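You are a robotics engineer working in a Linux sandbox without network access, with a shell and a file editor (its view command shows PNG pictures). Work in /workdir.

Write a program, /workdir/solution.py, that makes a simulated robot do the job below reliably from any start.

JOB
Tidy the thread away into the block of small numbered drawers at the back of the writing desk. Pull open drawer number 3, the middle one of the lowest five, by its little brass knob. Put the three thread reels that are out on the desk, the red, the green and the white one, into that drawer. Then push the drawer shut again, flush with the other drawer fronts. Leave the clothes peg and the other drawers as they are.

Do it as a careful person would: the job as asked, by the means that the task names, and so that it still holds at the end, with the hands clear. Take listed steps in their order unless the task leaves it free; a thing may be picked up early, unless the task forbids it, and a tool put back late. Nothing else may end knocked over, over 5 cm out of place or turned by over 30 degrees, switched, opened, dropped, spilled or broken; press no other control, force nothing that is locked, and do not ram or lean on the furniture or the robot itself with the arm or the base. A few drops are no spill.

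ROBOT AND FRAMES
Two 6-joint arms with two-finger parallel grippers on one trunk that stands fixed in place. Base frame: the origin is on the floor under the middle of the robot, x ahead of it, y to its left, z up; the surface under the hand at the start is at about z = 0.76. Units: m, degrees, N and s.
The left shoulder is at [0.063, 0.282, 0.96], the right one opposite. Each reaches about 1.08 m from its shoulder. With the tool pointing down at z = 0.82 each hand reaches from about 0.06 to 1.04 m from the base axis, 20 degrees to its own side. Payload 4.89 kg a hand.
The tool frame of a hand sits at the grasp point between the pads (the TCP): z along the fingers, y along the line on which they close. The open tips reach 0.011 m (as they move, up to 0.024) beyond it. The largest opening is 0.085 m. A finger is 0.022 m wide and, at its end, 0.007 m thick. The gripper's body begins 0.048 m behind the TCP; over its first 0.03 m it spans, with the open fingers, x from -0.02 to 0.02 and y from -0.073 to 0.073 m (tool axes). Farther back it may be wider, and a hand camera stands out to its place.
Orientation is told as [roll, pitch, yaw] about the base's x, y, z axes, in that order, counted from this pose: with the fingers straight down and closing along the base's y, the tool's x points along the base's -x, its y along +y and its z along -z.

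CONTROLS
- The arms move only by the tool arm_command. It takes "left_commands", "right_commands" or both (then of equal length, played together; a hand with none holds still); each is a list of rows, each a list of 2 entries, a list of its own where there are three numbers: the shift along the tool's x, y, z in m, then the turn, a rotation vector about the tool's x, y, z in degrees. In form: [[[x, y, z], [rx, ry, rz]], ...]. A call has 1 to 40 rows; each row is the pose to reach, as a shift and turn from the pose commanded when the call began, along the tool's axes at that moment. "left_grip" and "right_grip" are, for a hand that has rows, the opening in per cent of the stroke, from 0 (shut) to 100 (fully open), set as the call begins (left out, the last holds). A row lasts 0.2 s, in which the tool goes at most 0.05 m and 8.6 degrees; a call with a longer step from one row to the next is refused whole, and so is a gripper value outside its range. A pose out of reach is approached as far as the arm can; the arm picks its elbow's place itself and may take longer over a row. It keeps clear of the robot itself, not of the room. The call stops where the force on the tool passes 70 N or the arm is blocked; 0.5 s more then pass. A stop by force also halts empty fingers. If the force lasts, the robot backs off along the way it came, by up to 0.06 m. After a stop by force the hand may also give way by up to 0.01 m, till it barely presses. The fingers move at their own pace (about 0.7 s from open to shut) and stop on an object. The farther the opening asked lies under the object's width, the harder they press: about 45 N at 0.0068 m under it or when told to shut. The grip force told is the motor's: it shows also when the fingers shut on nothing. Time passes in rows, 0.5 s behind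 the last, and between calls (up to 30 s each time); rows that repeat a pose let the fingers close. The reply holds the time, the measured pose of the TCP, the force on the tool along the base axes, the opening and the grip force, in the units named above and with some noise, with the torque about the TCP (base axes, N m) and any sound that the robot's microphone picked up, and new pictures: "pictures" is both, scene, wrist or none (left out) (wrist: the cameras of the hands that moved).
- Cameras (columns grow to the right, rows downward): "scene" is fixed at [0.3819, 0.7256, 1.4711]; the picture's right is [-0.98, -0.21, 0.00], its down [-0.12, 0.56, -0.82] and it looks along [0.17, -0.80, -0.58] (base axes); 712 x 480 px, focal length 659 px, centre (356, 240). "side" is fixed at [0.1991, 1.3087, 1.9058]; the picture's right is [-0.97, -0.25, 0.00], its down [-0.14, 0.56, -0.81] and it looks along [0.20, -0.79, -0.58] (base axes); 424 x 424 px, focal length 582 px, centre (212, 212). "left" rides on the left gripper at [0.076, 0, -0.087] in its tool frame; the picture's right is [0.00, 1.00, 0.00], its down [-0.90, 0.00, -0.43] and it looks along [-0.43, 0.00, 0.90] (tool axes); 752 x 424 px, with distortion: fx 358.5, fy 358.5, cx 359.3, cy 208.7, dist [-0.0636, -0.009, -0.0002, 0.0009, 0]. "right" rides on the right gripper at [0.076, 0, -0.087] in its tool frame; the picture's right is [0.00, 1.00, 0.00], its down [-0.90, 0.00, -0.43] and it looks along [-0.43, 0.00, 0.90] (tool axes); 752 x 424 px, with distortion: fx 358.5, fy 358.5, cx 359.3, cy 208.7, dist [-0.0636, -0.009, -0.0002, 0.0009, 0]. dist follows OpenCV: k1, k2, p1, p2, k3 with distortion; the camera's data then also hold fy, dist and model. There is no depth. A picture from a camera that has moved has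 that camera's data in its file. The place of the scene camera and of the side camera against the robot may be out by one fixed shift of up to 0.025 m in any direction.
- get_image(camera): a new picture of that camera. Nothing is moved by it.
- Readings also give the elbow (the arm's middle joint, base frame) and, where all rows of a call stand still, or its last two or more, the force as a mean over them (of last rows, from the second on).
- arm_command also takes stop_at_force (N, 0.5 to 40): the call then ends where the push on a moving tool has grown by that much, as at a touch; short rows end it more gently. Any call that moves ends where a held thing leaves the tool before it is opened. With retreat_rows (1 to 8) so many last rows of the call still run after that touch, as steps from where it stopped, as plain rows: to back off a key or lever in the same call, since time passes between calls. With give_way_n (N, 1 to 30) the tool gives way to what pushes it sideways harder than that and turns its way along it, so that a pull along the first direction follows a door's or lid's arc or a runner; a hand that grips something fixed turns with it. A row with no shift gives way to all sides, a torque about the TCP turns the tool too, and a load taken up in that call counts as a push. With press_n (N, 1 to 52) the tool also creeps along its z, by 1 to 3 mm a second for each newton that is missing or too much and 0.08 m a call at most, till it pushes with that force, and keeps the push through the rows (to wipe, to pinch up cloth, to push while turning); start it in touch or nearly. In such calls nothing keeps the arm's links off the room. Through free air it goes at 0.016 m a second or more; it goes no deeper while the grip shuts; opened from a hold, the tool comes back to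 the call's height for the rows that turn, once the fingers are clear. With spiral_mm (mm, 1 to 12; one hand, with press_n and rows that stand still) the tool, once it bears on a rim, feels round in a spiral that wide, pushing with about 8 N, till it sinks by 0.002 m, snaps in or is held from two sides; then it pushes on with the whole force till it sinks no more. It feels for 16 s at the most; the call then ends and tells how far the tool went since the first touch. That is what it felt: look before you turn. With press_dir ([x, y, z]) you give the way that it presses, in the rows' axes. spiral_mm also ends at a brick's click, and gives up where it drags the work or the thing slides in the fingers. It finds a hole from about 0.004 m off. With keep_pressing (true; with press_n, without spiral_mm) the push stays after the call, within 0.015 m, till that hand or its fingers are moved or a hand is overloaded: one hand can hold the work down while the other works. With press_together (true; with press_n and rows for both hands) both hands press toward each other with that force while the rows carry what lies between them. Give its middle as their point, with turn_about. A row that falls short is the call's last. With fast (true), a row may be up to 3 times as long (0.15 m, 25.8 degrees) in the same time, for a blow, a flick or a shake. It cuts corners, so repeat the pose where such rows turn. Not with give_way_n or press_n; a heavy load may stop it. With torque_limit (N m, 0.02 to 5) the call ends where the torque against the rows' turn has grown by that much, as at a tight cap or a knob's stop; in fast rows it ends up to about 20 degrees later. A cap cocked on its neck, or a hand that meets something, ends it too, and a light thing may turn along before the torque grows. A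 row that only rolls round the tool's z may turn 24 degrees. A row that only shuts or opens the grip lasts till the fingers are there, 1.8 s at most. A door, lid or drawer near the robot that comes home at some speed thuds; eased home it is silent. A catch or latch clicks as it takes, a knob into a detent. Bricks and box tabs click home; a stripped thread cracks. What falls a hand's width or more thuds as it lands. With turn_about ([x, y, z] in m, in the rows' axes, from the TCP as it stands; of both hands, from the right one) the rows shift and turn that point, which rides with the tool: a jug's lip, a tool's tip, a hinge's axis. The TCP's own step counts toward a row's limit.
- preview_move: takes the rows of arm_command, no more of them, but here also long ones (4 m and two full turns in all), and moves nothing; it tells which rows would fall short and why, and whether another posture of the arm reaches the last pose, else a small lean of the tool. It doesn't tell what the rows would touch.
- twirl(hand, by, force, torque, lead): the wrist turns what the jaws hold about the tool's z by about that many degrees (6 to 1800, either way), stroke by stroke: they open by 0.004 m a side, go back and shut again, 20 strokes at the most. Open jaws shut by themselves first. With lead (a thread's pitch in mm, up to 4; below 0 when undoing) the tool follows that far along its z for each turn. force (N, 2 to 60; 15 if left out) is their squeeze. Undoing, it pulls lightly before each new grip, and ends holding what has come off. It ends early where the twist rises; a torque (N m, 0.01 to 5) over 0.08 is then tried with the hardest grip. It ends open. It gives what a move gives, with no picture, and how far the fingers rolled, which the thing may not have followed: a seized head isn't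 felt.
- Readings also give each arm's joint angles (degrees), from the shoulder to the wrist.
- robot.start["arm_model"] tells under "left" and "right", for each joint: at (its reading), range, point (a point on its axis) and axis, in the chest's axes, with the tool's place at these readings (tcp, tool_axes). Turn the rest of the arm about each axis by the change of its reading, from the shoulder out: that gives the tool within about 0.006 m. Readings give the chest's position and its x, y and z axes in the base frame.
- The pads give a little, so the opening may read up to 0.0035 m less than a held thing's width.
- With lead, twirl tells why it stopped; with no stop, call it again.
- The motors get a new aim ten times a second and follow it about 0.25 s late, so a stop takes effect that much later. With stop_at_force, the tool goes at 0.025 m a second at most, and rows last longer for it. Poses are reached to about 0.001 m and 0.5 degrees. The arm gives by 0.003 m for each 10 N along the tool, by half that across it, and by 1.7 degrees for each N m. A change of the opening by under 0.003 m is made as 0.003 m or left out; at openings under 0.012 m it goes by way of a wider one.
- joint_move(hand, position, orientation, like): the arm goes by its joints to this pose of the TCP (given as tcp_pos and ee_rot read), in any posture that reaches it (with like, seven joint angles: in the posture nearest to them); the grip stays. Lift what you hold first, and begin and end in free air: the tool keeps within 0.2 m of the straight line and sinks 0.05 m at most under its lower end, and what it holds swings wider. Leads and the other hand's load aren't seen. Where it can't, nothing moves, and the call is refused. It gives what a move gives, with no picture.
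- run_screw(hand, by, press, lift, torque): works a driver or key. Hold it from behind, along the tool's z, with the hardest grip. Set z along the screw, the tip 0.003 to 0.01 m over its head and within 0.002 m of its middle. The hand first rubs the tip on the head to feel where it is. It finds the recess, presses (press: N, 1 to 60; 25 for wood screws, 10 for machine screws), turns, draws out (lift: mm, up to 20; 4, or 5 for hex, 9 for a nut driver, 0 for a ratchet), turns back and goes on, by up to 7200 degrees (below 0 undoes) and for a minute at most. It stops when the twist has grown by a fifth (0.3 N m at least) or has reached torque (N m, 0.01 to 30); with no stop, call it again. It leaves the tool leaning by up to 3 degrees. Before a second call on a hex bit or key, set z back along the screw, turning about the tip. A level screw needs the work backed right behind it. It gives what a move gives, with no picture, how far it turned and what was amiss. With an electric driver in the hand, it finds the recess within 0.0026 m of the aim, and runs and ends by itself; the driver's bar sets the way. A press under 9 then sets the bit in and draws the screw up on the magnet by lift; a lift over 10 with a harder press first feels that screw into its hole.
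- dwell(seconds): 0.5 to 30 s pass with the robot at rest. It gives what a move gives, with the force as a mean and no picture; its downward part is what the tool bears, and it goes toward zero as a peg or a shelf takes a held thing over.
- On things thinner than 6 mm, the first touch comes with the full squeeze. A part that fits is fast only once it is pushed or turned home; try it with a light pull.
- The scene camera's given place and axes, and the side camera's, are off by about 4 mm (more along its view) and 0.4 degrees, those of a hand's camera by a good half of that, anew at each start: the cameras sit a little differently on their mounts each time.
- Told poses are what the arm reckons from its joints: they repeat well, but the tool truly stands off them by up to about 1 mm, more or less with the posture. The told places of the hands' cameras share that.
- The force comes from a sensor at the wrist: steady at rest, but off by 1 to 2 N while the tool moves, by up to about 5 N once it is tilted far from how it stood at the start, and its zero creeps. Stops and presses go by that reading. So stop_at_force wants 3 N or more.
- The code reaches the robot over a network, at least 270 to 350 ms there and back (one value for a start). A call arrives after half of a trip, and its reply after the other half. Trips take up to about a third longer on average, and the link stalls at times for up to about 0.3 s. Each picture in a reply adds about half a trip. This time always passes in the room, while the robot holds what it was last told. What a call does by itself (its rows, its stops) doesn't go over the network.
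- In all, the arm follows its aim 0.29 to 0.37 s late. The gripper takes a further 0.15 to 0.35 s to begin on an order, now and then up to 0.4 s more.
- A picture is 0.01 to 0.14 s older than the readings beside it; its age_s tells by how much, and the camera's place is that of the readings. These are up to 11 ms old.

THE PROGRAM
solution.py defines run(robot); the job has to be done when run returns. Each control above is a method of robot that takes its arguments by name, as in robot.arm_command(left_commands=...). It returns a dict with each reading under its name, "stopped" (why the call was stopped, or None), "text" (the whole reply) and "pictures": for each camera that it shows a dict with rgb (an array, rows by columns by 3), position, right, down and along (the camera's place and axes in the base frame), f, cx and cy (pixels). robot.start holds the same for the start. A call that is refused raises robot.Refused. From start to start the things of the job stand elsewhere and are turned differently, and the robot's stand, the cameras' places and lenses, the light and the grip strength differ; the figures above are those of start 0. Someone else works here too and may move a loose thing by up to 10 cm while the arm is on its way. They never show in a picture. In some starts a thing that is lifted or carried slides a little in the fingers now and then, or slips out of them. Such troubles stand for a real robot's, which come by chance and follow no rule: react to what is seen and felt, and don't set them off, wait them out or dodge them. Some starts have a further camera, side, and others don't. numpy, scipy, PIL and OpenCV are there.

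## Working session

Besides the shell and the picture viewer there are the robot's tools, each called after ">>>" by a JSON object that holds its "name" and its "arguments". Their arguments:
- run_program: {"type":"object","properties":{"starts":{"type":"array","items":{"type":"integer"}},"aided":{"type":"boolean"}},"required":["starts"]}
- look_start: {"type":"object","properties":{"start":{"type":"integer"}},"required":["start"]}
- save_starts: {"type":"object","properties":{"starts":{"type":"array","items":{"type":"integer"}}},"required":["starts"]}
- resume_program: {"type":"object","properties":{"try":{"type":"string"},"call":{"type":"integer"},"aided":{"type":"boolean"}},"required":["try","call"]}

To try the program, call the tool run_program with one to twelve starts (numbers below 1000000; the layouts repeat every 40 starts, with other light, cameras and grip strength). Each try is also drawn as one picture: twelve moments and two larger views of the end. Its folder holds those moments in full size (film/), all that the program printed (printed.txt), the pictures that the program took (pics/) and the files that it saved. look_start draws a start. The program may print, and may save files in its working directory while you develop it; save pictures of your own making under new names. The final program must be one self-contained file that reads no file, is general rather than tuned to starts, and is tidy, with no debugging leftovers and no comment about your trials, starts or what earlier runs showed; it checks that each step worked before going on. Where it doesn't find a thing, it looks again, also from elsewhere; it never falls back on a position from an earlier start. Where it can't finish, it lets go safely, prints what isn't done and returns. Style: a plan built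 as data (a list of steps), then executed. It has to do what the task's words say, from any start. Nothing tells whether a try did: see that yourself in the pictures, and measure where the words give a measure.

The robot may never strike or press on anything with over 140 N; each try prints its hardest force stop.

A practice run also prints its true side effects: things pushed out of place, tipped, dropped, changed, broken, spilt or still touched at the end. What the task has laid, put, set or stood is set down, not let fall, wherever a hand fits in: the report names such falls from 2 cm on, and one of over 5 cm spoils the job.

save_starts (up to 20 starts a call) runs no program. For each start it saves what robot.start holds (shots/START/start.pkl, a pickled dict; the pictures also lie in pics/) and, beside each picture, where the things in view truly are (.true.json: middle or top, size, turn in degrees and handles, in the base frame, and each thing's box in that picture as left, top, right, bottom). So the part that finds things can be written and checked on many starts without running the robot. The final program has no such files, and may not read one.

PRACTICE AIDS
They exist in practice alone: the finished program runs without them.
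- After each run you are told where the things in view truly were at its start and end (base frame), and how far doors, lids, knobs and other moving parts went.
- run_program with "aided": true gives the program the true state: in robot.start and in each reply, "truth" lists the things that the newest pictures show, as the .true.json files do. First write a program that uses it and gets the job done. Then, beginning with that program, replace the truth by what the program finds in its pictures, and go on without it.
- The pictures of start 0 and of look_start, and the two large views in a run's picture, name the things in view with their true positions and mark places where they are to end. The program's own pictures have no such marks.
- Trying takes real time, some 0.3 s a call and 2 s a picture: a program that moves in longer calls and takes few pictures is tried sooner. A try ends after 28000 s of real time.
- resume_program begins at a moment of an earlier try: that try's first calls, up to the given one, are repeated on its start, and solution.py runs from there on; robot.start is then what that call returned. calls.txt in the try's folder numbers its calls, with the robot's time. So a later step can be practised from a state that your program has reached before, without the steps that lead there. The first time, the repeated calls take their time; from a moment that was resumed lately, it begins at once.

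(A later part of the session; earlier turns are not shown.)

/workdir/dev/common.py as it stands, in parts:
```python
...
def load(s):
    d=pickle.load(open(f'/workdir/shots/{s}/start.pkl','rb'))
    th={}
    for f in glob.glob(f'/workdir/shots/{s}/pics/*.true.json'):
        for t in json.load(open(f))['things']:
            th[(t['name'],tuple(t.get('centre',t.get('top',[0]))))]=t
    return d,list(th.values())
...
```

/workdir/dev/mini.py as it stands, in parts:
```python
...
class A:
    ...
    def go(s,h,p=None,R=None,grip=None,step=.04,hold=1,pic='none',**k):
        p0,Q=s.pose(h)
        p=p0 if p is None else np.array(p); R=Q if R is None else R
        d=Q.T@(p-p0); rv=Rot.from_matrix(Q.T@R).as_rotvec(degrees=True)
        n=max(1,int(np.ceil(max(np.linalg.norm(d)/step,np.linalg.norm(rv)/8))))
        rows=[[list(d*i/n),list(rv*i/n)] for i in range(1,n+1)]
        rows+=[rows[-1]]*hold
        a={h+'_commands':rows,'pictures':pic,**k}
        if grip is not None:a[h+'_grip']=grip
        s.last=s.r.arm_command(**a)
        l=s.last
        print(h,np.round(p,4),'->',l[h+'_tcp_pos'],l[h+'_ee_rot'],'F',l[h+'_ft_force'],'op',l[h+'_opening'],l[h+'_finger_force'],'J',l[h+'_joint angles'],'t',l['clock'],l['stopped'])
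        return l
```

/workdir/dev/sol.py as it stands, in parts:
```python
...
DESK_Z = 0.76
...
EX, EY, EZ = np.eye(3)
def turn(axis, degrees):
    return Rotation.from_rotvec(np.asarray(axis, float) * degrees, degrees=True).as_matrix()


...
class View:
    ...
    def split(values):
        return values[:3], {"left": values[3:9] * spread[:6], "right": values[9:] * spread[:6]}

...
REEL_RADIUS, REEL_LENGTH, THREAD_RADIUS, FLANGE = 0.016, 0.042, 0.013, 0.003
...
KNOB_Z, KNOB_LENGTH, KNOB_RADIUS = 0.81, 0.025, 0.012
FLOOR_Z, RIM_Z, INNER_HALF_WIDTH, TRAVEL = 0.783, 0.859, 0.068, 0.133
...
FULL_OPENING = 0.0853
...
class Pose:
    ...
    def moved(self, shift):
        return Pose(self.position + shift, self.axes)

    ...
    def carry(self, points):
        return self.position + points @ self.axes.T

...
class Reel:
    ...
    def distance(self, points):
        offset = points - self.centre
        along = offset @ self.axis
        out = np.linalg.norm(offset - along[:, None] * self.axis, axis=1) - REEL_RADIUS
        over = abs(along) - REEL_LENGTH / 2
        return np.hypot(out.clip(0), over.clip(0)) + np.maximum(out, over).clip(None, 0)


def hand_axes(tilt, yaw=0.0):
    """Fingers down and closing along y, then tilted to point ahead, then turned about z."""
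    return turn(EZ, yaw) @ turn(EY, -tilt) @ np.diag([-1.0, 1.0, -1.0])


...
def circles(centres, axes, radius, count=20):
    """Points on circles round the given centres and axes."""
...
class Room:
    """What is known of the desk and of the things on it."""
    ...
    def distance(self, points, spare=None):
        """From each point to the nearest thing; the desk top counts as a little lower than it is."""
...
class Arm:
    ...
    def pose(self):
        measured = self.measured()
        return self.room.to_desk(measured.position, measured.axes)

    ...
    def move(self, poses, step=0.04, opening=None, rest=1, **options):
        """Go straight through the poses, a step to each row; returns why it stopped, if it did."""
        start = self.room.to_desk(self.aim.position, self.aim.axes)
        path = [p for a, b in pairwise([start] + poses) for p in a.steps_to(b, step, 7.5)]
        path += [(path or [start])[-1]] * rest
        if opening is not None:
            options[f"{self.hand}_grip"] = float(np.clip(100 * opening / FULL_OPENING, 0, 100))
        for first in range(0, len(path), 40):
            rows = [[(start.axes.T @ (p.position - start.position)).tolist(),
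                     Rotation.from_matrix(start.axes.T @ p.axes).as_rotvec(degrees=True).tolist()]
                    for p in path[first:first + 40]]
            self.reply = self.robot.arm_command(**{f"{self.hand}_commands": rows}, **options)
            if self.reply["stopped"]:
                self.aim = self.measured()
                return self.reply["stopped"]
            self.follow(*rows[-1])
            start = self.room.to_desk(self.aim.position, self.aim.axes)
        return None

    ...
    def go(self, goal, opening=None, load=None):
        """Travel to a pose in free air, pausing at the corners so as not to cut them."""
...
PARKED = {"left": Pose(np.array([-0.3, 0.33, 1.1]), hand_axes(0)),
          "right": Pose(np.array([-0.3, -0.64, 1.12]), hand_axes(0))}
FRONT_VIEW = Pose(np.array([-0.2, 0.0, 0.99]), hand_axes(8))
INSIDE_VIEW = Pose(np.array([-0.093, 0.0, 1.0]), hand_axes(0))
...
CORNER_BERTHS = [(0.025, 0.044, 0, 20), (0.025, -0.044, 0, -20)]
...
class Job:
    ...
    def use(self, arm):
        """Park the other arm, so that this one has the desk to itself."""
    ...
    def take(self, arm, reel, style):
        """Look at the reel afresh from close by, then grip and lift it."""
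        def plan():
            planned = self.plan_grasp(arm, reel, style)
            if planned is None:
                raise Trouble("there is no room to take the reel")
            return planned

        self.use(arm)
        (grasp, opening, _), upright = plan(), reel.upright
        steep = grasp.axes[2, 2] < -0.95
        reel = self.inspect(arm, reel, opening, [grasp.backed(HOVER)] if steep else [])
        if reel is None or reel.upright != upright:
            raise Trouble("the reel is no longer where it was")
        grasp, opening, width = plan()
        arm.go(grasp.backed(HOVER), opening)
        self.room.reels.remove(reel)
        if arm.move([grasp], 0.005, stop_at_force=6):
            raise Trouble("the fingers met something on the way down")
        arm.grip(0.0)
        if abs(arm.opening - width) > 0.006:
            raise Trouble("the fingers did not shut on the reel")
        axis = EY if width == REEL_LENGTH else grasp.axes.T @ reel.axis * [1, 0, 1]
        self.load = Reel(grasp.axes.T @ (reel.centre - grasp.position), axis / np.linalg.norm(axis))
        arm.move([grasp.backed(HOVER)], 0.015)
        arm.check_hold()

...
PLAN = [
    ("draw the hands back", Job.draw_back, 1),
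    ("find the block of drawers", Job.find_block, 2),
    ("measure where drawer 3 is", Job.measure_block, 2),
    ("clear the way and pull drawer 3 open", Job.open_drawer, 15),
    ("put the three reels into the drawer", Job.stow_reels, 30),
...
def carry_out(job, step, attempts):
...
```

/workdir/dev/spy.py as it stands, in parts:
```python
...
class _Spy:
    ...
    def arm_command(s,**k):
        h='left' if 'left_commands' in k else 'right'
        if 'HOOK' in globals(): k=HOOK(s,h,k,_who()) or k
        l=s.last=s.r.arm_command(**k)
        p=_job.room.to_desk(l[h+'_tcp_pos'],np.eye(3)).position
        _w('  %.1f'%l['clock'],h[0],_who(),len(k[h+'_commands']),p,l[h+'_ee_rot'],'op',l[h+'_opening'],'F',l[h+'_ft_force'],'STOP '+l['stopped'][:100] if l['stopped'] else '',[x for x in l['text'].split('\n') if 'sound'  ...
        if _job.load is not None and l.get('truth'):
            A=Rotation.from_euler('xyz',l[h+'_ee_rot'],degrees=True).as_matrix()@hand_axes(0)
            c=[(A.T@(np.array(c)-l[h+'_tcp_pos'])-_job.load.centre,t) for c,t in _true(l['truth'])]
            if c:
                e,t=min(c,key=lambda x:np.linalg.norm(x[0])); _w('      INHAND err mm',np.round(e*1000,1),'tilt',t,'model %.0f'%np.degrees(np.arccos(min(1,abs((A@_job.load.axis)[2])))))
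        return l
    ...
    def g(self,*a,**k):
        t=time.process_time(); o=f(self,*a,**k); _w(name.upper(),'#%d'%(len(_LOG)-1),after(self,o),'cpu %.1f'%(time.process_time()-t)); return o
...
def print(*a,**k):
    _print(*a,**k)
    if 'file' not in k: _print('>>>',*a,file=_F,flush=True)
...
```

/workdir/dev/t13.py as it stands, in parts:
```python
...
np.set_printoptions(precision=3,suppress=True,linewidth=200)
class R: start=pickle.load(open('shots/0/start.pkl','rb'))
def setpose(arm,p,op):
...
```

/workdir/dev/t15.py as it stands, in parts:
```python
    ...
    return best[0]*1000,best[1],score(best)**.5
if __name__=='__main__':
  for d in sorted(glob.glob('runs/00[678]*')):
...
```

```bash
cd /workdir; grep -n "slipped" runs/011_start17/trace.txt; grep -v INHAND runs/011_start17/trace.txt | grep -B8 -A45 "slipped" | sed 's/  */ /g' | cut -c1-190; grep -h SEAT runs/011*/trace.txt | awk '{printf "%s/%s ",$3,$4}'
```

```text
127:>>> Trouble: the reel slipped out of the fingers.
 217.6 l stow_reels/stow/take/inspect/go 16 [-0.1472 -0.4601 0.8582] [0.1, -14.2, -80.1] op 0.0583 F [-0.5, -0.7, -0.1] 
LOOK #19 (['U[-143. -476.] err[-0.6 0.9] t0'], 'known', 1, 'clutter', 502) cpu 1.7
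 221.6 l stow_reels/stow/take/go 4 [-0.1471 -0.4601 0.8582] [0.1, -14.2, -80.1] op 0.0583 F [-0.7, -0.3, 0.1] 
 225.1 l stow_reels/stow/take 13 [-0.1439 -0.4726 0.8057] [0.1, -14.2, -80.1] op 0.0583 F [-0.7, -0.3, -0.7] 
 227.9 l stow_reels/stow/take/grip 6 [-0.1438 -0.4726 0.8054] [-0.1, -14.1, -80.1] op 0.0304 F [-0.5, -0.5, -0.2] 
 229.9 l stow_reels/stow/take 5 [-0.146 -0.4602 0.8583] [-0.1, -14.1, -80.1] op 0.0304 F [-0.1, 0.2, -0.8] 
SEAT #20 1 4
 236.9 l stow_reels/stow/go 30 [-0.0818 -0.0486 0.9322] [0.0, -13.9, -0.3] op 0.0 F [0.0, -0.6, -0.4] STOP stopped in row 28 (left hand): the held thing left the tool; the commanded pose is 
>>> Trouble: the reel slipped out of the fingers.
 238.7 l recover 4 [-0.0818 -0.0484 0.9323] [0.1, -13.9, -0.3] op 0.0 F [-0.2, -1.7, -0.1] 
 241.1 l stow_reels/open_drawer/look_at_front/go 7 [-0.2 -0.0003 0.9903] [0.0, -8.0, 0.0] op 0.0851 F [0.9, -1.3, 0.1] 
LOOK #21 (['L[-104. -138.] err[-1.6 -0.4] t89'], 'known', 1, 'clutter', 504) cpu 0.8
LOOK_AT_FRONT #21 0.1323469093917117 cpu 0.9
 244.5 l stow_reels/open_drawer/look_inside/go 6 [-0.0933 0.0002 0.9996] [0.0, 0.0, 0.0] op 0.0851 F [-0.6, -0.4, -0.2] 
LOOK_INSIDE #22 (['U[-87. 47.] err[-0.5 1.2] t0', 'U[-31. 28.] err[-1.6 1.1] t0', 'U[-31. -27.] err[-2.1 1.1] t0', 'U[-87. -44.] err[-0.6 2.7] t0'], 'stowed', 2) cpu 0.1
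CHOOSE_BERTH #22 [ 0.05 0. 14. 0. ] cpu 3.7
 251.7 l stow_reels/shift/take/inspect/go 9 [-0.1261 -0.1561 0.8924] [0.1, -14.1, 40.1] op 0.0684 F [0.5, -0.4, 0.3] 
LOOK #23 (['L[-104. -136.] err[-1.6 1.2] t89'], 'known', 1, 'clutter', 522) cpu 0.9
 255.7 l stow_reels/shift/take/go 8 [-0.1119 -0.1584 0.8418] [-0.1, -19.9, 71.8] op 0.0684 F [0.0, -1.2, 0.4] 
 259.0 l stow_reels/shift/take 12 [-0.1058 -0.1404 0.7901] [-0.1, -19.9, 71.8] op 0.0684 F [0.6, -0.9, 1.0] 
 261.8 l stow_reels/shift/take/grip 6 [-0.1059 -0.1404 0.7904] [-0.1, -19.9, 71.8] op 0.0419 F [0.5, -0.7, 0.8] 
 263.8 l stow_reels/shift/take 5 [-0.1118 -0.1588 0.8421] [0.3, -20.0, 72.1] op 0.0419 F [0.6, -0.6, 0.1] 
 267.4 l stow_reels/shift/put_on_desk/set_down/go 13 [-0.1347 -0.1804 0.8448] [0.1, -20.0, 0.0] op 0.0419 F [0.7, -1.2, -0.7] 
 269.9 l stow_reels/shift/put_on_desk/set_down 8 [-0.1352 -0.18 0.8056] [0.1, -20.0, 0.0] op 0.0419 F [-0.3, -1.1, -1.1] 
 273.9 l stow_reels/shift/put_on_desk/set_down 37 [-0.1349 -0.1802 0.7902] [0.1, -20.0, 0.0] op 0.0419 F [-0.4, -1.2, -0.1] STOP stopped in row 16 (left hand): the force on the tool changed 
 276.5 l stow_reels/shift/put_on_desk/set_down/grip 6 [-0.1349 -0.1802 0.7902] [0.1, -20.0, 0.0] op 0.0488 F [-0.5, -1.4, -0.2] 
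 279.2 l stow_reels/shift/put_on_desk/set_down 9 [-0.1349 -0.18 0.8151] [0.1, -20.0, 0.0] op 0.0488 F [-0.3, -1.6, -0.6] 
 280.8 l stow_reels/shift/put_on_desk/set_down 3 [-0.1351 -0.18 0.8452] [0.1, -20.0, 0.0] op 0.0488 F [-0.7, -1.2, -0.4] 
CHOOSE_BERTH #23 [ 0.05 0. 14. 0. ] cpu 3.9
 289.4 l stow_reels/shift/take/use/go 18 [-0.299 0.3306 1.099 ] [-0.1, 0.0, -0.1] op 0.0488 F [0.2, -1.2, 0.0] 
 293.8 r stow_reels/shift/take/inspect/go 17 [-0.1304 -0.1797 0.8755] [0.0, 0.0, 0.0] op 0.0583 F [0.2, -0.2, 0.5] 
LOOK #24 (['L[-132. -179.] err[-1.3 1.2] t89'], 'known', 1, 'clutter', 620) cpu 1.1
 299.8 r stow_reels/shift/take/go 17 [-0.1301 -0.2291 0.8268] [-0.3, -45.0, 91.7] op 0.0583 F [3.9, -1.2, 1.8] 
 303.4 r stow_reels/shift/take 13 [-0.1317 -0.1905 0.7878] [-0.3, -45.0, 91.7] op 0.0583 F [3.2, -1.7, 2.2] 
 306.1 r stow_reels/shift/take/grip 6 [-0.1318 -0.1903 0.7867] [-0.3, -45.0, 91.7] op 0.0304 F [3.6, -1.5, 2.4] 
 308.1 r stow_reels/shift/take 5 [-0.1309 -0.2293 0.8264] [-0.3, -45.0, 91.7] op 0.0304 F [3.5, -1.3, 1.8] 
>>> Trouble: there is no free spot for the reel.
 310.0 r recover 4 [-0.131 -0.2292 0.8263] [-0.3, -45.0, 91.7] op 0.0304 F [3.4, -1.4, 2.0] 
 313.0 r recover 10 [-0.1293 -0.2929 0.8896] [-0.2, -45.0, 91.7] op 0.0304 F [3.6, -1.7, 1.9] 
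>>> Trouble: the right hand has no free way.
 314.8 r recover 4 [-0.1292 -0.2928 0.8896] [-0.3, -45.0, 91.7] op 0.0304 F [3.2, -1.8, 1.8] 
 317.7 r recover 10 [-0.1277 -0.3564 0.9531] [-0.2, -45.0, 91.7] op 0.0304 F [3.6, -1.4, 1.2] 
>>> Trouble: the right hand has no free way.
 319.6 r recover 4 [-0.1277 -0.3563 0.953 ] [-0.2, -45.0, 91.7] op 0.0304 F [3.8, -1.3, 1.2] 
 322.5 r recover 10 [-0.1256 -0.4201 1.0169] [-0.2, -45.0, 91.6] op 0.0304 F [3.4, -1.1, 1.6] 
>>> Trouble: the right hand has no free way.
 324.4 r recover 4 [-0.1256 -0.42 1.0168] [-0.2, -45.0, 91.7] op 0.0304 F [3.3, -1.3, 1.3] 
 327.6 r recover 11 [-0.1236 -0.4841 1.0808] [0.2, -45.1, 91.3] op 0.0304 F [3.1, -1.6, 2.0] 
>>> Trouble: the right hand has no free way.
 329.4 r recover 4 [-0.1237 -0.484 1.0808] [0.2, -45.1, 91.3] op 0.0304 F [3.5, -1.7, 2.1] 
 332.6 r recover 11 [-0.1218 -0.5474 1.1453] [0.2, -45.1, 91.3] op 0.0304 F [3.3, -1.1, 1.8] 
>>> Trouble: the right hand has no free way.
 334.4 r recover 4 [-0.1218 -0.5473 1.1452] [0.2, -45.1, 91.3] op 0.0304 F [3.5, -1.0, 1.4] 
 337.6 r recover 11 [-0.1199 -0.611 1.2086] [0.3, -45.1, 91.3] op 0.0304 F [3.5, -1.0, 1.5] 
-1/0 0/0 0/-2 0/-2 0/-4 1/-2 1/-2 1/-2 2/6 -1/-2 1/4 0/-2 0/-2 0/0 0/0 3/6 1/-4 0/0 -1/0 0/-2 1/-2 0/-4 1/-4 0/-2 -1/-2 1/-2 4/6 0/-2 0/-2 -1/-2 0/-2 0/6 0/0 0/-4 0/-4 
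```

```bash
cd /workdir; nproc; python3 - <<'E'
import json,glob,numpy as np,re
R=[]
for k in range(40):
    T={}
    for f in glob.glob(f'shots/{k}/pics/*.true.json'):
        j=json.load(open(f)); j=j if isinstance(j,list) else j.get('things',j)
        for x in j: T[(x['name'],tuple(np.round(x.get('centre',x.get('top',[0,0,0])),3)))]=x
    d=[c for n,c in T if n=='sewing drawer number three']
    if not d: print(k,'none'); continue
    o=np.array(d[0])-[.06,0,0]
    reels=[(np.array(c)-o)[:2].round(3).tolist() for n,c in T if n=='thread reel' and c[2]<.79]
    peg=[(np.array(c)-o)[:2].round(3).tolist() for n,c in T if n=='clothes peg']
    R.append((k,o[:2].round(3).tolist(),reels,peg)); print(R[-1])
json.dump(R,open('dev/layouts.json','w'))
E
```

```text
2
(0, [0.738, 0.17], [[-0.243, -0.099], [-0.13, -0.105], [-0.156, -0.18]], [[-0.283, -0.37]])
(1, [0.738, 0.17], [[-0.307, -0.034], [-0.152, 0.013], [-0.251, -0.475]], [])
(2, [0.788, 0.17], [[-0.156, -0.238], [-0.067, -0.272], [-0.141, -0.341]], [[-0.08, -0.37]])
(3, [0.688, 0.071], [[-0.085, -0.245], [-0.14, 0.033], [-0.096, -0.396]], [[-0.157, -0.371]])
(4, [0.838, 0.17], [[-0.317, -0.245], [-0.227, -0.33], [-0.235, -0.466]], [[-0.269, -0.37]])
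(5, [0.788, 0.02], [[-0.171, -0.178], [-0.242, -0.182], [-0.144, -0.417]], [[-0.238, -0.43]])
(6, [0.888, 0.17], [[-0.191, -0.182], [-0.068, -0.221], [-0.317, -0.099]], [[-0.185, -0.37]])
(7, [0.788, 0.02], [[-0.09, -0.092], [-0.148, -0.32], [-0.076, -0.222]], [[-0.106, -0.37]])
(8, [0.738, 0.02], [[-0.284, -0.186], [-0.066, -0.199], [-0.208, -0.304]], [])
(9, [0.838, 0.07], [[-0.304, -0.14], [-0.288, -0.197], [-0.208, -0.467]], [[-0.276, -0.37]])
(10, [0.738, 0.22], [[-0.116, -0.076], [-0.14, -0.274], [-0.165, -0.395]], [[-0.238, -0.461]])
(11, [0.838, 0.02], [[-0.267, 0.015], [-0.089, -0.287], [-0.182, -0.263]], [[-0.131, -0.37]])
(12, [0.888, 0.17], [[-0.111, 0.001], [-0.182, -0.097], [-0.328, -0.252]], [])
(13, [0.788, 0.02], [[-0.063, -0.16], [-0.145, -0.374], [-0.326, -0.265]], [])
(14, [0.838, 0.17], [[-0.118, -0.074], [-0.261, -0.036], [-0.306, -0.165]], [])
(15, [0.788, 0.07], [[-0.167, -0.11], [-0.298, -0.125], [-0.283, -0.235]], [[-0.238, -0.334]])
(16, [0.688, 0.12], [[-0.127, -0.047], [-0.289, -0.239], [-0.324, -0.295]], [])
(17, [0.688, 0.12], [[-0.179, -0.055], [-0.114, -0.08], [-0.143, -0.476]], [])
(18, [0.788, 0.12], [[-0.214, -0.083], [-0.135, 0.004], [-0.143, -0.276]], [[-0.274, -0.37]])
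(19, [0.838, 0.22], [[-0.234, -0.094], [-0.107, -0.178], [-0.281, -0.287]], [])
(20, [0.788, 0.12], [[-0.224, -0.241], [-0.19, 0.009], [-0.071, -0.203]], [[-0.094, -0.37]])
(21, [0.788, 0.17], [[-0.321, -0.107], [-0.064, -0.237], [-0.246, -0.247]], [[-0.107, -0.37]])
(22, [0.788, 0.22], [[-0.159, -0.045], [-0.202, -0.211], [-0.177, -0.414]], [[-0.238, -0.438]])
(23, [0.688, 0.17], [[-0.3, -0.074], [-0.125, -0.221], [-0.286, -0.239]], [])
(24, [0.788, 0.17], [[-0.052, -0.213], [-0.123, -0.188], [-0.251, -0.356]], [[-0.166, -0.37]])
(25, [0.788, 0.071], [[-0.234, -0.037], [-0.239, -0.245], [-0.141, -0.198]], [])
(26, [0.688, 0.02], [[-0.186, -0.015], [-0.17, -0.326], [-0.283, -0.315]], [])
(27, [0.738, 0.071], [[-0.228, -0.11], [-0.199, -0.364], [-0.184, -0.304]], [])
(28, [0.888, 0.12], [[-0.161, -0.135], [-0.156, -0.193], [-0.306, -0.238]], [[-0.238, -0.405]])
(29, [0.688, 0.07], [[-0.266, -0.036], [-0.202, -0.037], [-0.063, -0.222]], [[-0.095, -0.37]])
(30, [0.788, 0.17], [[-0.082, -0.069], [-0.197, -0.016], [-0.182, -0.248]], [])
(31, [0.888, 0.02], [[-0.116, 0.004], [-0.25, -0.381], [-0.314, -0.237]], [[-0.193, -0.37]])
(32, [0.838, 0.02], [[-0.252, 0.023], [-0.235, -0.287], [-0.098, -0.189]], [])
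(33, [0.788, 0.12], [[-0.23, -0.09], [-0.126, -0.229], [-0.145, -0.078]], [])
(34, [0.688, 0.17], [[-0.131, -0.263], [-0.081, -0.339], [-0.201, -0.422]], [[-0.238, -0.46]])
(35, [0.688, 0.07], [[-0.125, -0.059], [-0.214, -0.191], [-0.324, -0.26]], [])
(36, [0.838, 0.22], [[-0.265, -0.193], [-0.238, -0.296], [-0.244, -0.365]], [])
(37, [0.738, 0.07], [[-0.256, -0.182], [-0.183, -0.209], [-0.261, -0.244]], [])
(38, [0.888, 0.12], [[-0.307, -0.192], [-0.194, -0.117], [-0.285, -0.335]], [[-0.189, -0.37]])
(39, [0.838, 0.02], [[-0.27, -0.097], [-0.221, -0.169], [-0.206, -0.42]], [])
```

```bash
cd /workdir; cat > dev/kin.py <<'E'
"""kinematic dry runs of the planning: python3 dev/kin.py mode first last [-v]"""
import sys,pickle,time,json,io,contextlib,copy,collections,os
os.environ['OMP_NUM_THREADS']='1'; os.environ['OPENBLAS_NUM_THREADS']='1'
sys.path.insert(0,'dev')
import sol
from sol import *
from multiprocessing import Pool
np.set_printoptions(precision=3,suppress=True,linewidth=200)
START=pickle.load(open('shots/0/start.pkl','rb')); LAY=json.load(open('dev/layouts.json')); V='-v' in sys.argv
class Fake:
    class Refused(Exception): pass
    def __init__(s,desk,reels,g,slip):
        s.o=np.array([*desk,0]); s.reels=reels; s.g=g; s.slip=slip; s.pulled=0.; s.inside=[]
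        s.pose=dict(PARKED); s.op={h:FULL_OPENING for h in PARKED}; s.held=None; s.knob=False; s.takes=[]; s.top=0
        s.start={**START,**s.reply(None)}
    def reply(s,stop):
        r={'stopped':stop}
        for h,p in s.pose.items():
            r[h+'_tcp_pos']=p.position+s.o; r[h+'_opening']=s.op[h]; r[h+'_finger_force']=40*bool(s.held or s.knob)
            r[h+'_ee_rot']=Rotation.from_matrix(p.axes@hand_axes(0).T).as_euler('xyz',degrees=True)
        return r
    def land(s,at,lo=.03,hi=.12):
        for n in range(9999):
            a,b=s.g.uniform(0,2*np.pi,2); c=at[:2]+s.g.uniform(lo,hi+n*.001)*np.array([np.cos(a),np.sin(a)])
            r=Reel(np.array([*c,DESK_Z+.016]),np.array([np.cos(b),np.sin(b),0])) if s.g.random()<.8 else Reel(np.array([*c,DESK_Z+.021]),EZ)
            R=Room(); R.pulled=s.pulled; R.reels=s.reels
            pts=circles(r.centre+np.outer((-.5,0,.5),r.axis*REEL_LENGTH),r.axis,REEL_RADIUS).reshape(-1,3)
            if -.345<c[0] and R.distance(pts).min()>.001 and not (c[0]>-s.pulled and abs(c[1])<.08) and np.linalg.norm(s.peg[:,:2]-c,axis=1).min()>.025: return r
    def arm_command(s,**k):
        h='left' if 'left_commands' in k else 'right'; P=s.pose[h]; rows=k[h+'_commands']; g=k.get(h+'_grip'); stop=None
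        if g==0:
            tip=P.carry(np.array([0,0,.018])); near=[r for r in s.reels if np.linalg.norm(r.centre-tip)<.02]
            if near:
                r=near[0]; s.reels.remove(r); s.held=Reel(P.axes.T@(r.centre-P.position),P.axes.T@r.axis); s.op[h]=.0419 if abs(s.held.axis[1])>.7 else .0308
                s.held.axis=EY if s.op[h]>.04 else s.held.axis*[1,0,1]/np.linalg.norm(s.held.axis[::2])
                s.takes.append('%s%s%s'%(h[0],'U' if r.upright else 'L',np.round(r.centre[:2]*1000).astype(int))); s.left=s.g.uniform(.03,.4) if s.g.random()<s.slip else 99
            elif np.linalg.norm(tip-[-s.pulled-.013,0,KNOB_Z])<.015: s.knob=True; s.op[h]=.0236
            else: s.op[h]=0
        elif g is not None:
            s.op[h]=g/100*FULL_OPENING; s.knob=False
            if s.held:
                r=Reel(P.carry(s.held.centre),P.axes@s.held.axis); s.held=None
                r.axis=EZ if r.upright else r.axis*[1,1,0]/np.linalg.norm(r.axis[:2])
                if r.centre[0]>-s.pulled and abs(r.centre[1])<.07: r.centre[1]*=1.22; r.centre[2]=.804; s.inside.append(r)
                else: s.reels.append(r)
        for a,b in rows:
            p=Pose(P.carry(np.array(a)),P.axes@turn(b,1.)); d=p.position-s.pose[h].position
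            if s.knob:
                n=s.pulled-d[0]; s.pulled=float(np.clip(n,0,TRAVEL))
                if abs(n-s.pulled)>1e-6: stop='force'; s.pose[h]=p.moved((n-s.pulled)*EX); break
            s.pose[h]=p
            if s.held:
                c=p.carry(s.held.centre); z=abs((p.axes@s.held.axis)[2]); low=c[2]-z*.021-np.sqrt(max(0,1-z*z))*.016; s.top=max(s.top,low-DESK_Z)
                s.left-=np.linalg.norm(d)
                if s.left<0 and not (c[0]>-s.pulled and abs(c[1])<.07): s.held=None; s.op[h]=0; s.reels.append(s.land(c)); stop='left'; s.takes.append('slip'); break
                if 'stop_at_force' in k and low<(FLOOR_Z if c[0]>-s.pulled and abs(c[1])<.07 else DESK_Z): stop='force'; break
        if V: print('   ',h[0],len(rows),s.pose[h].position,s.reply(0)[h+'_ee_rot'].round(),round(s.op[h],4),stop or '')
        return s.reply(stop)
class Sv:
    def share_shown(s,*a): return 1.
class J(Job):
    def look(s,arm):
        s.room.reels=[Reel(r.centre+[*s.robot.g.normal(0,.0005,2),0],r.axis) for r in s.robot.reels]; s.room.clutter=s.robot.peg; return Sv(),list(s.room.reels)
    def look_at_front(s): s.use(s.left).go(FRONT_VIEW,FULL_OPENING); s.look(s.left); s.room.pulled=s.robot.pulled
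    def look_inside(s,placed=None):
        s.use(s.left).go(INSIDE_VIEW,FULL_OPENING); s.stowed=len(s.robot.inside)+s.pre
        s.room.contents=s.robot.inside+[Reel(np.array([-.03,y,.804]),EZ) for y in (-.028,.028)]
    def check_seat(s,arm): pass
    def choose_berth(s): return [*CORNER_BERTHS,(.05,0.,14,0)][(s.stowed-s.pre+s.off)%3]
def one(a):
    mode,k=a; g=np.random.default_rng(k); _,desk,R,peg=LAY[k%40]
    f=Fake(desk,[Reel(np.array([*c,.781]),EZ) for c in R],g,{'slip':.4}.get(mode,0))
    peg=peg[0] if peg else [-.3,-.37]; f.peg=np.array([[peg[0]+x,peg[1]+y,DESK_Z] for x in (-.005,.005) for y in np.arange(-.036,.04,.012)])
    plan=PLAN[3:]
    if mode in('one','shut'):
        f.reels=[]; f.pulled=TRAVEL*(mode=='one'); f.reels=[f.land(np.array([g.uniform(-.3,-.02),g.uniform(-.5,.2)]),0,.04)]
    j=J(f); j.room.desk=np.array([*desk,0.]); j.pre=j.stowed=3-len(f.reels); j.off=k%3*(j.pre>0); j.room.pulled=f.pulled
    out=io.StringIO(); t=time.process_time()
    with contextlib.redirect_stdout(sys.stdout if V else out):
        ok=all(carry_out(j,st,n if mode=='slip' else 10) for _,st,n in plan)
    msgs=collections.Counter(l for l in out.getvalue().split('\n') if l and 'slipped' not in l)
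    return k,ok,desk,f.takes,dict(msgs),round(time.process_time()-t),round(f.top,2)
if __name__=='__main__':
    A=[(sys.argv[1],k) for k in range(int(sys.argv[2]),int(sys.argv[3]))]
    O=list(map(one,A)) if V else Pool(2).map(one,A,1)
    for o in O:
        if not o[1] or o[4] or V: print(o[0],o[1],o[2],' '.join(o[3][:9]),{k[:40]:v for k,v in o[4].items()},o[5:])
    print('ok',sum(o[1] for o in O),'of',len(O),'takes',np.bincount([len(o[3]) for o in O]),'cpu',np.mean([o[5] for o in O]),max(o[5] for o in O),'high',sum(o[6]>.16 for o in O))
E
time python3 dev/kin.py one 0 120
```

```text
4 True [0.838, 0.17] lU[ -22 -114] lU[-130 -180] {'Pushing the drawer in for a moment to ge': 1} (1, np.float64(0.13))
5 True [0.788, 0.02] lL[-69 105] lU[-130  180] {'Pushing the drawer in for a moment to ge': 1} (1, np.float64(0.13))
13 True [0.788, 0.02] lU[-57  96] lU[-130  180] {'Pushing the drawer in for a moment to ge': 1} (1, np.float64(0.13))
21 True [0.788, 0.17] lU[ -88 -100] lU[-130 -180] {'Pushing the drawer in for a moment to ge': 1} (1, np.float64(0.13))
23 True [0.688, 0.17] lL[ -99 -109] lU[-130 -180] {'Pushing the drawer in for a moment to ge': 1} (1, np.float64(0.13))
26 True [0.688, 0.02] rL[-133 -323] lL[-129 -301] lU[-190 -300] {'Trouble: the right hand has no free way.': 1} (1, np.float64(0.13))
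28 True [0.888, 0.12] lL[-61 117] lU[-130  180] {'Pushing the drawer in for a moment to ge': 1} (1, np.float64(0.13))
31 False [0.888, 0.02]  {'Pushing the drawer in for a moment to ge': 10} (4, 0)
33 False [0.788, 0.12] lL[-156 -115] {'Trouble: the left hand has no free way.': 10} (1, np.float64(0.61))
41 True [0.738, 0.17] lU[-58 107] lU[-130  180] {'Pushing the drawer in for a moment to ge': 1} (1, np.float64(0.13))
50 True [0.738, 0.22] lU[-60 100] lU[-128  180] {'Pushing the drawer in for a moment to ge': 1} (1, np.float64(0.13))
51 True [0.838, 0.02] lL[ -37 -254] rL[-130 -181] lU[-219 -270] {'Trouble: there is no room to take the re': 1} (1, np.float64(0.13))
52 True [0.888, 0.17] lU[-149 -101] lU[-160 -179] {'Trouble: there is no room to take the re': 1} (1, np.float64(0.13))
55 True [0.788, 0.07] lL[-63 129] lU[-130  180] {'Pushing the drawer in for a moment to ge': 1} (1, np.float64(0.13))
57 True [0.688, 0.12] rL[-100 -185] lL[-130 -240] lU[-190 -240] {'Trouble: there is no room to take the re': 3} (1, np.float64(0.13))
59 True [0.838, 0.22] lU[-95  95] lU[-129  180] {'Pushing the drawer in for a moment to ge': 1} (1, np.float64(0.13))
63 False [0.688, 0.17]  {'Trouble: there is no room to take the re': 10} (1, 0)
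64 False [0.788, 0.17] lL[ -30 -134] lL[-129 -180] {'Pushing the drawer in for a moment to ge': 1, 'Trouble: the left hand has no free way.': 8} (1, np.float64(0.48))
66 True [0.688, 0.02] lL[ -55 -109] lU[-128 -180] {'Pushing the drawer in for a moment to ge': 1} (1, np.float64(0.13))
74 True [0.688, 0.17] lL[ -60 -156] lL[-130 -180] lU[-191 -180] {'Trouble: there is no room to take the re': 1} (1, np.float64(0.13))
79 False [0.838, 0.02]  {'Pushing the drawer in for a moment to ge': 10} (4, 0)
81 False [0.738, 0.17]  {'Trouble: there is no room to take the re': 10} (1, 0)
82 True [0.788, 0.17] lU[-17 114] lU[-130  181] {'Pushing the drawer in for a moment to ge': 1} (1, np.float64(0.13))
84 True [0.838, 0.17] lL[-95 121] lU[-130  180] {'Trouble: there is no room to take the re': 2} (1, np.float64(0.13))
93 True [0.788, 0.02] lL[ -50 -113] lU[-129 -180] {'Pushing the drawer in for a moment to ge': 1} (1, np.float64(0.13))
98 True [0.788, 0.12] lL[-38 108] lU[-130  180] {'Pushing the drawer in for a moment to ge': 1} (1, np.float64(0.13))
100 True [0.788, 0.12] lL[ -59 -110] lU[-130 -180] {'Pushing the drawer in for a moment to ge': 1} (1, np.float64(0.13))
106 False [0.688, 0.02]  {'Pushing the drawer in for a moment to ge': 10} (4, 0)
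108 True [0.888, 0.12] lL[ -71 -106] lU[-131 -180] {'Pushing the drawer in for a moment to ge': 1} (1, np.float64(0.13))
111 True [0.888, 0.02] lL[-288 -383] lL[-221 -210] lU[-220 -210] {'Trouble: the left hand has no free way.': 1} (1, np.float64(0.13))
115 True [0.688, 0.07] lL[ -72 -101] lL[-130 -180] lU[-190 -180] {'Pushing the drawer in for a moment to ge': 1} (1, np.float64(0.13))
ok 113 of 120 takes [ 5 14 83 18] cpu 0.525 4 high 2
real	0m38.858s
user	1m15.661s
sys	0m0.655s
```

```bash
cd /workdir; sed -i 's/    j=J(f); j.room/    if V: print(f.reels)\n    j=J(f); j.room/' dev/kin.py; for k in 31 79 106 63 81; do python3 dev/kin.py one $k $((k+1)) -v | head -1; done; for k in 33 64 26 111; do echo; python3 dev/kin.py one $k $((k+1)) -v | grep -m1 -B7 Trouble; done; python3 dev/kin.py one 63 64 -v | head -12
```

```text
[Reel(centre=array([-0.06 , -0.477,  0.776]), axis=array([-0.985,  0.172,  0.   ]), shown=1.0)]
[Reel(centre=array([-0.039, -0.451,  0.776]), axis=array([0.975, 0.223, 0.   ]), shown=1.0)]
[Reel(centre=array([-0.031, -0.46 ,  0.776]), axis=array([0.358, 0.934, 0.   ]), shown=1.0)]
[Reel(centre=array([-0.141,  0.202,  0.776]), axis=array([-0.999, -0.033,  0.   ]), shown=1.0)]
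[Reel(centre=array([-0.163, -0.361,  0.776]), axis=array([-0.769, -0.64 ,  0.   ]), shown=1.0)]

    l 13 [-0.2   0.    0.99] [ 0. -8.  0.] 0.0853 
    l 6 [-0.093  0.     1.   ] [0. 0. 0.] 0.0853 
    l 8 [-0.156 -0.115  0.876] [0. 0. 0.] 0.058 
    l 17 [-0.154 -0.165  0.826] [ -0. -45.  92.] 0.058 
    l 12 [-0.155 -0.126  0.787] [  0. -45.  92.] 0.058 
    l 6 [-0.155 -0.126  0.787] [  0. -45.  92.] 0.0308 
    l 5 [-0.154 -0.165  0.826] [  0. -45.  92.] 0.0308 
Trouble: the left hand has no free way.

    l 8 [-0.2  -0.    0.99] [ 0. -8.  0.] 0.0853 
    l 6 [-0.093 -0.     1.   ] [0. 0. 0.] 0.0853 
    l 9 [-0.13  -0.181  0.875] [0. 0. 0.] 0.058 
    l 17 [-0.13  -0.23   0.826] [ -0. -45.  90.] 0.058 
    l 12 [-0.13  -0.191  0.787] [  0. -45.  90.] 0.058 
    l 6 [-0.13  -0.191  0.787] [  0. -45.  90.] 0.0308 
    l 5 [-0.13  -0.23   0.826] [ -0. -45.  90.] 0.0308 
Trouble: the left hand has no free way.

    l 6 [-0.093 -0.     1.   ] [0. 0. 0.] 0.0853 
    l 14 [-0.3   0.33  1.1 ] [0. 0. 0.] 0.0853 
    r 14 [-0.133 -0.323  0.876] [0. 0. 0.] 0.058 
    r 18 [-0.12  -0.273  0.826] [   0.  -45. -103.] 0.058 
    r 12 [-0.129 -0.311  0.787] [   0.  -45. -103.] 0.058 
    r 6 [-0.129 -0.311  0.787] [   0.  -45. -103.] 0.0308 
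    r 5 [-0.12  -0.273  0.826] [   0.  -45. -103.] 0.0308 
Trouble: the right hand has no free way.

    l 13 [-0.2   0.    0.99] [ 0. -8.  0.] 0.0853 
    l 6 [-0.093 -0.     1.   ] [0. 0. 0.] 0.0853 
    l 15 [-0.316 -0.382  0.892] [  0. -14.   0.] 0.058 
    l 20 [-0.261 -0.341  0.826] [   0.  -45. -123.] 0.058 
    l 12 [-0.282 -0.374  0.787] [   0.  -45. -123.] 0.058 
    l 6 [-0.282 -0.374  0.787] [   0.  -45. -123.] 0.0308 
    l 5 [-0.261 -0.341  0.826] [   0.  -45. -123.] 0.0308 
Trouble: the left hand has no free way.
[Reel(centre=array([-0.141,  0.202,  0.776]), axis=array([-0.999, -0.033,  0.   ]), shown=1.0)]
    r 2 [-0.3  -0.64  1.12] [0. 0. 0.] 0.0853 
    l 13 [-0.2   0.    0.99] [ 0. -8.  0.] 0.0853 
    l 6 [-0.093  0.     1.   ] [0. 0. 0.] 0.0853 
    l 14 [-0.3   0.33  1.1 ] [0. 0. 0.] 0.0853 
Trouble: there is no room to take the reel.
    r 4 [-0.3  -0.64  1.12] [0. 0. 0.] 0.0853 
    r 2 [-0.3  -0.64  1.12] [0. 0. 0.] 0.0853 
    l 13 [-0.2   0.    0.99] [ 0. -8.  0.] 0.0853 
    l 6 [-0.093  0.     1.   ] [0. 0. 0.] 0.0853 
    l 14 [-0.3   0.33  1.1 ] [0. 0. 0.] 0.0853 
Trouble: there is no room to take the reel.Exception ignored on flushing sys.stdout:
BrokenPipeError: [Errno 32] Broken pipe
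Exception ignored on flushing sys.stdout:
BrokenPipeError: [Errno 32] Broken pipe
Exception ignored on flushing sys.stdout:
BrokenPipeError: [Errno 32] Broken pipe
```

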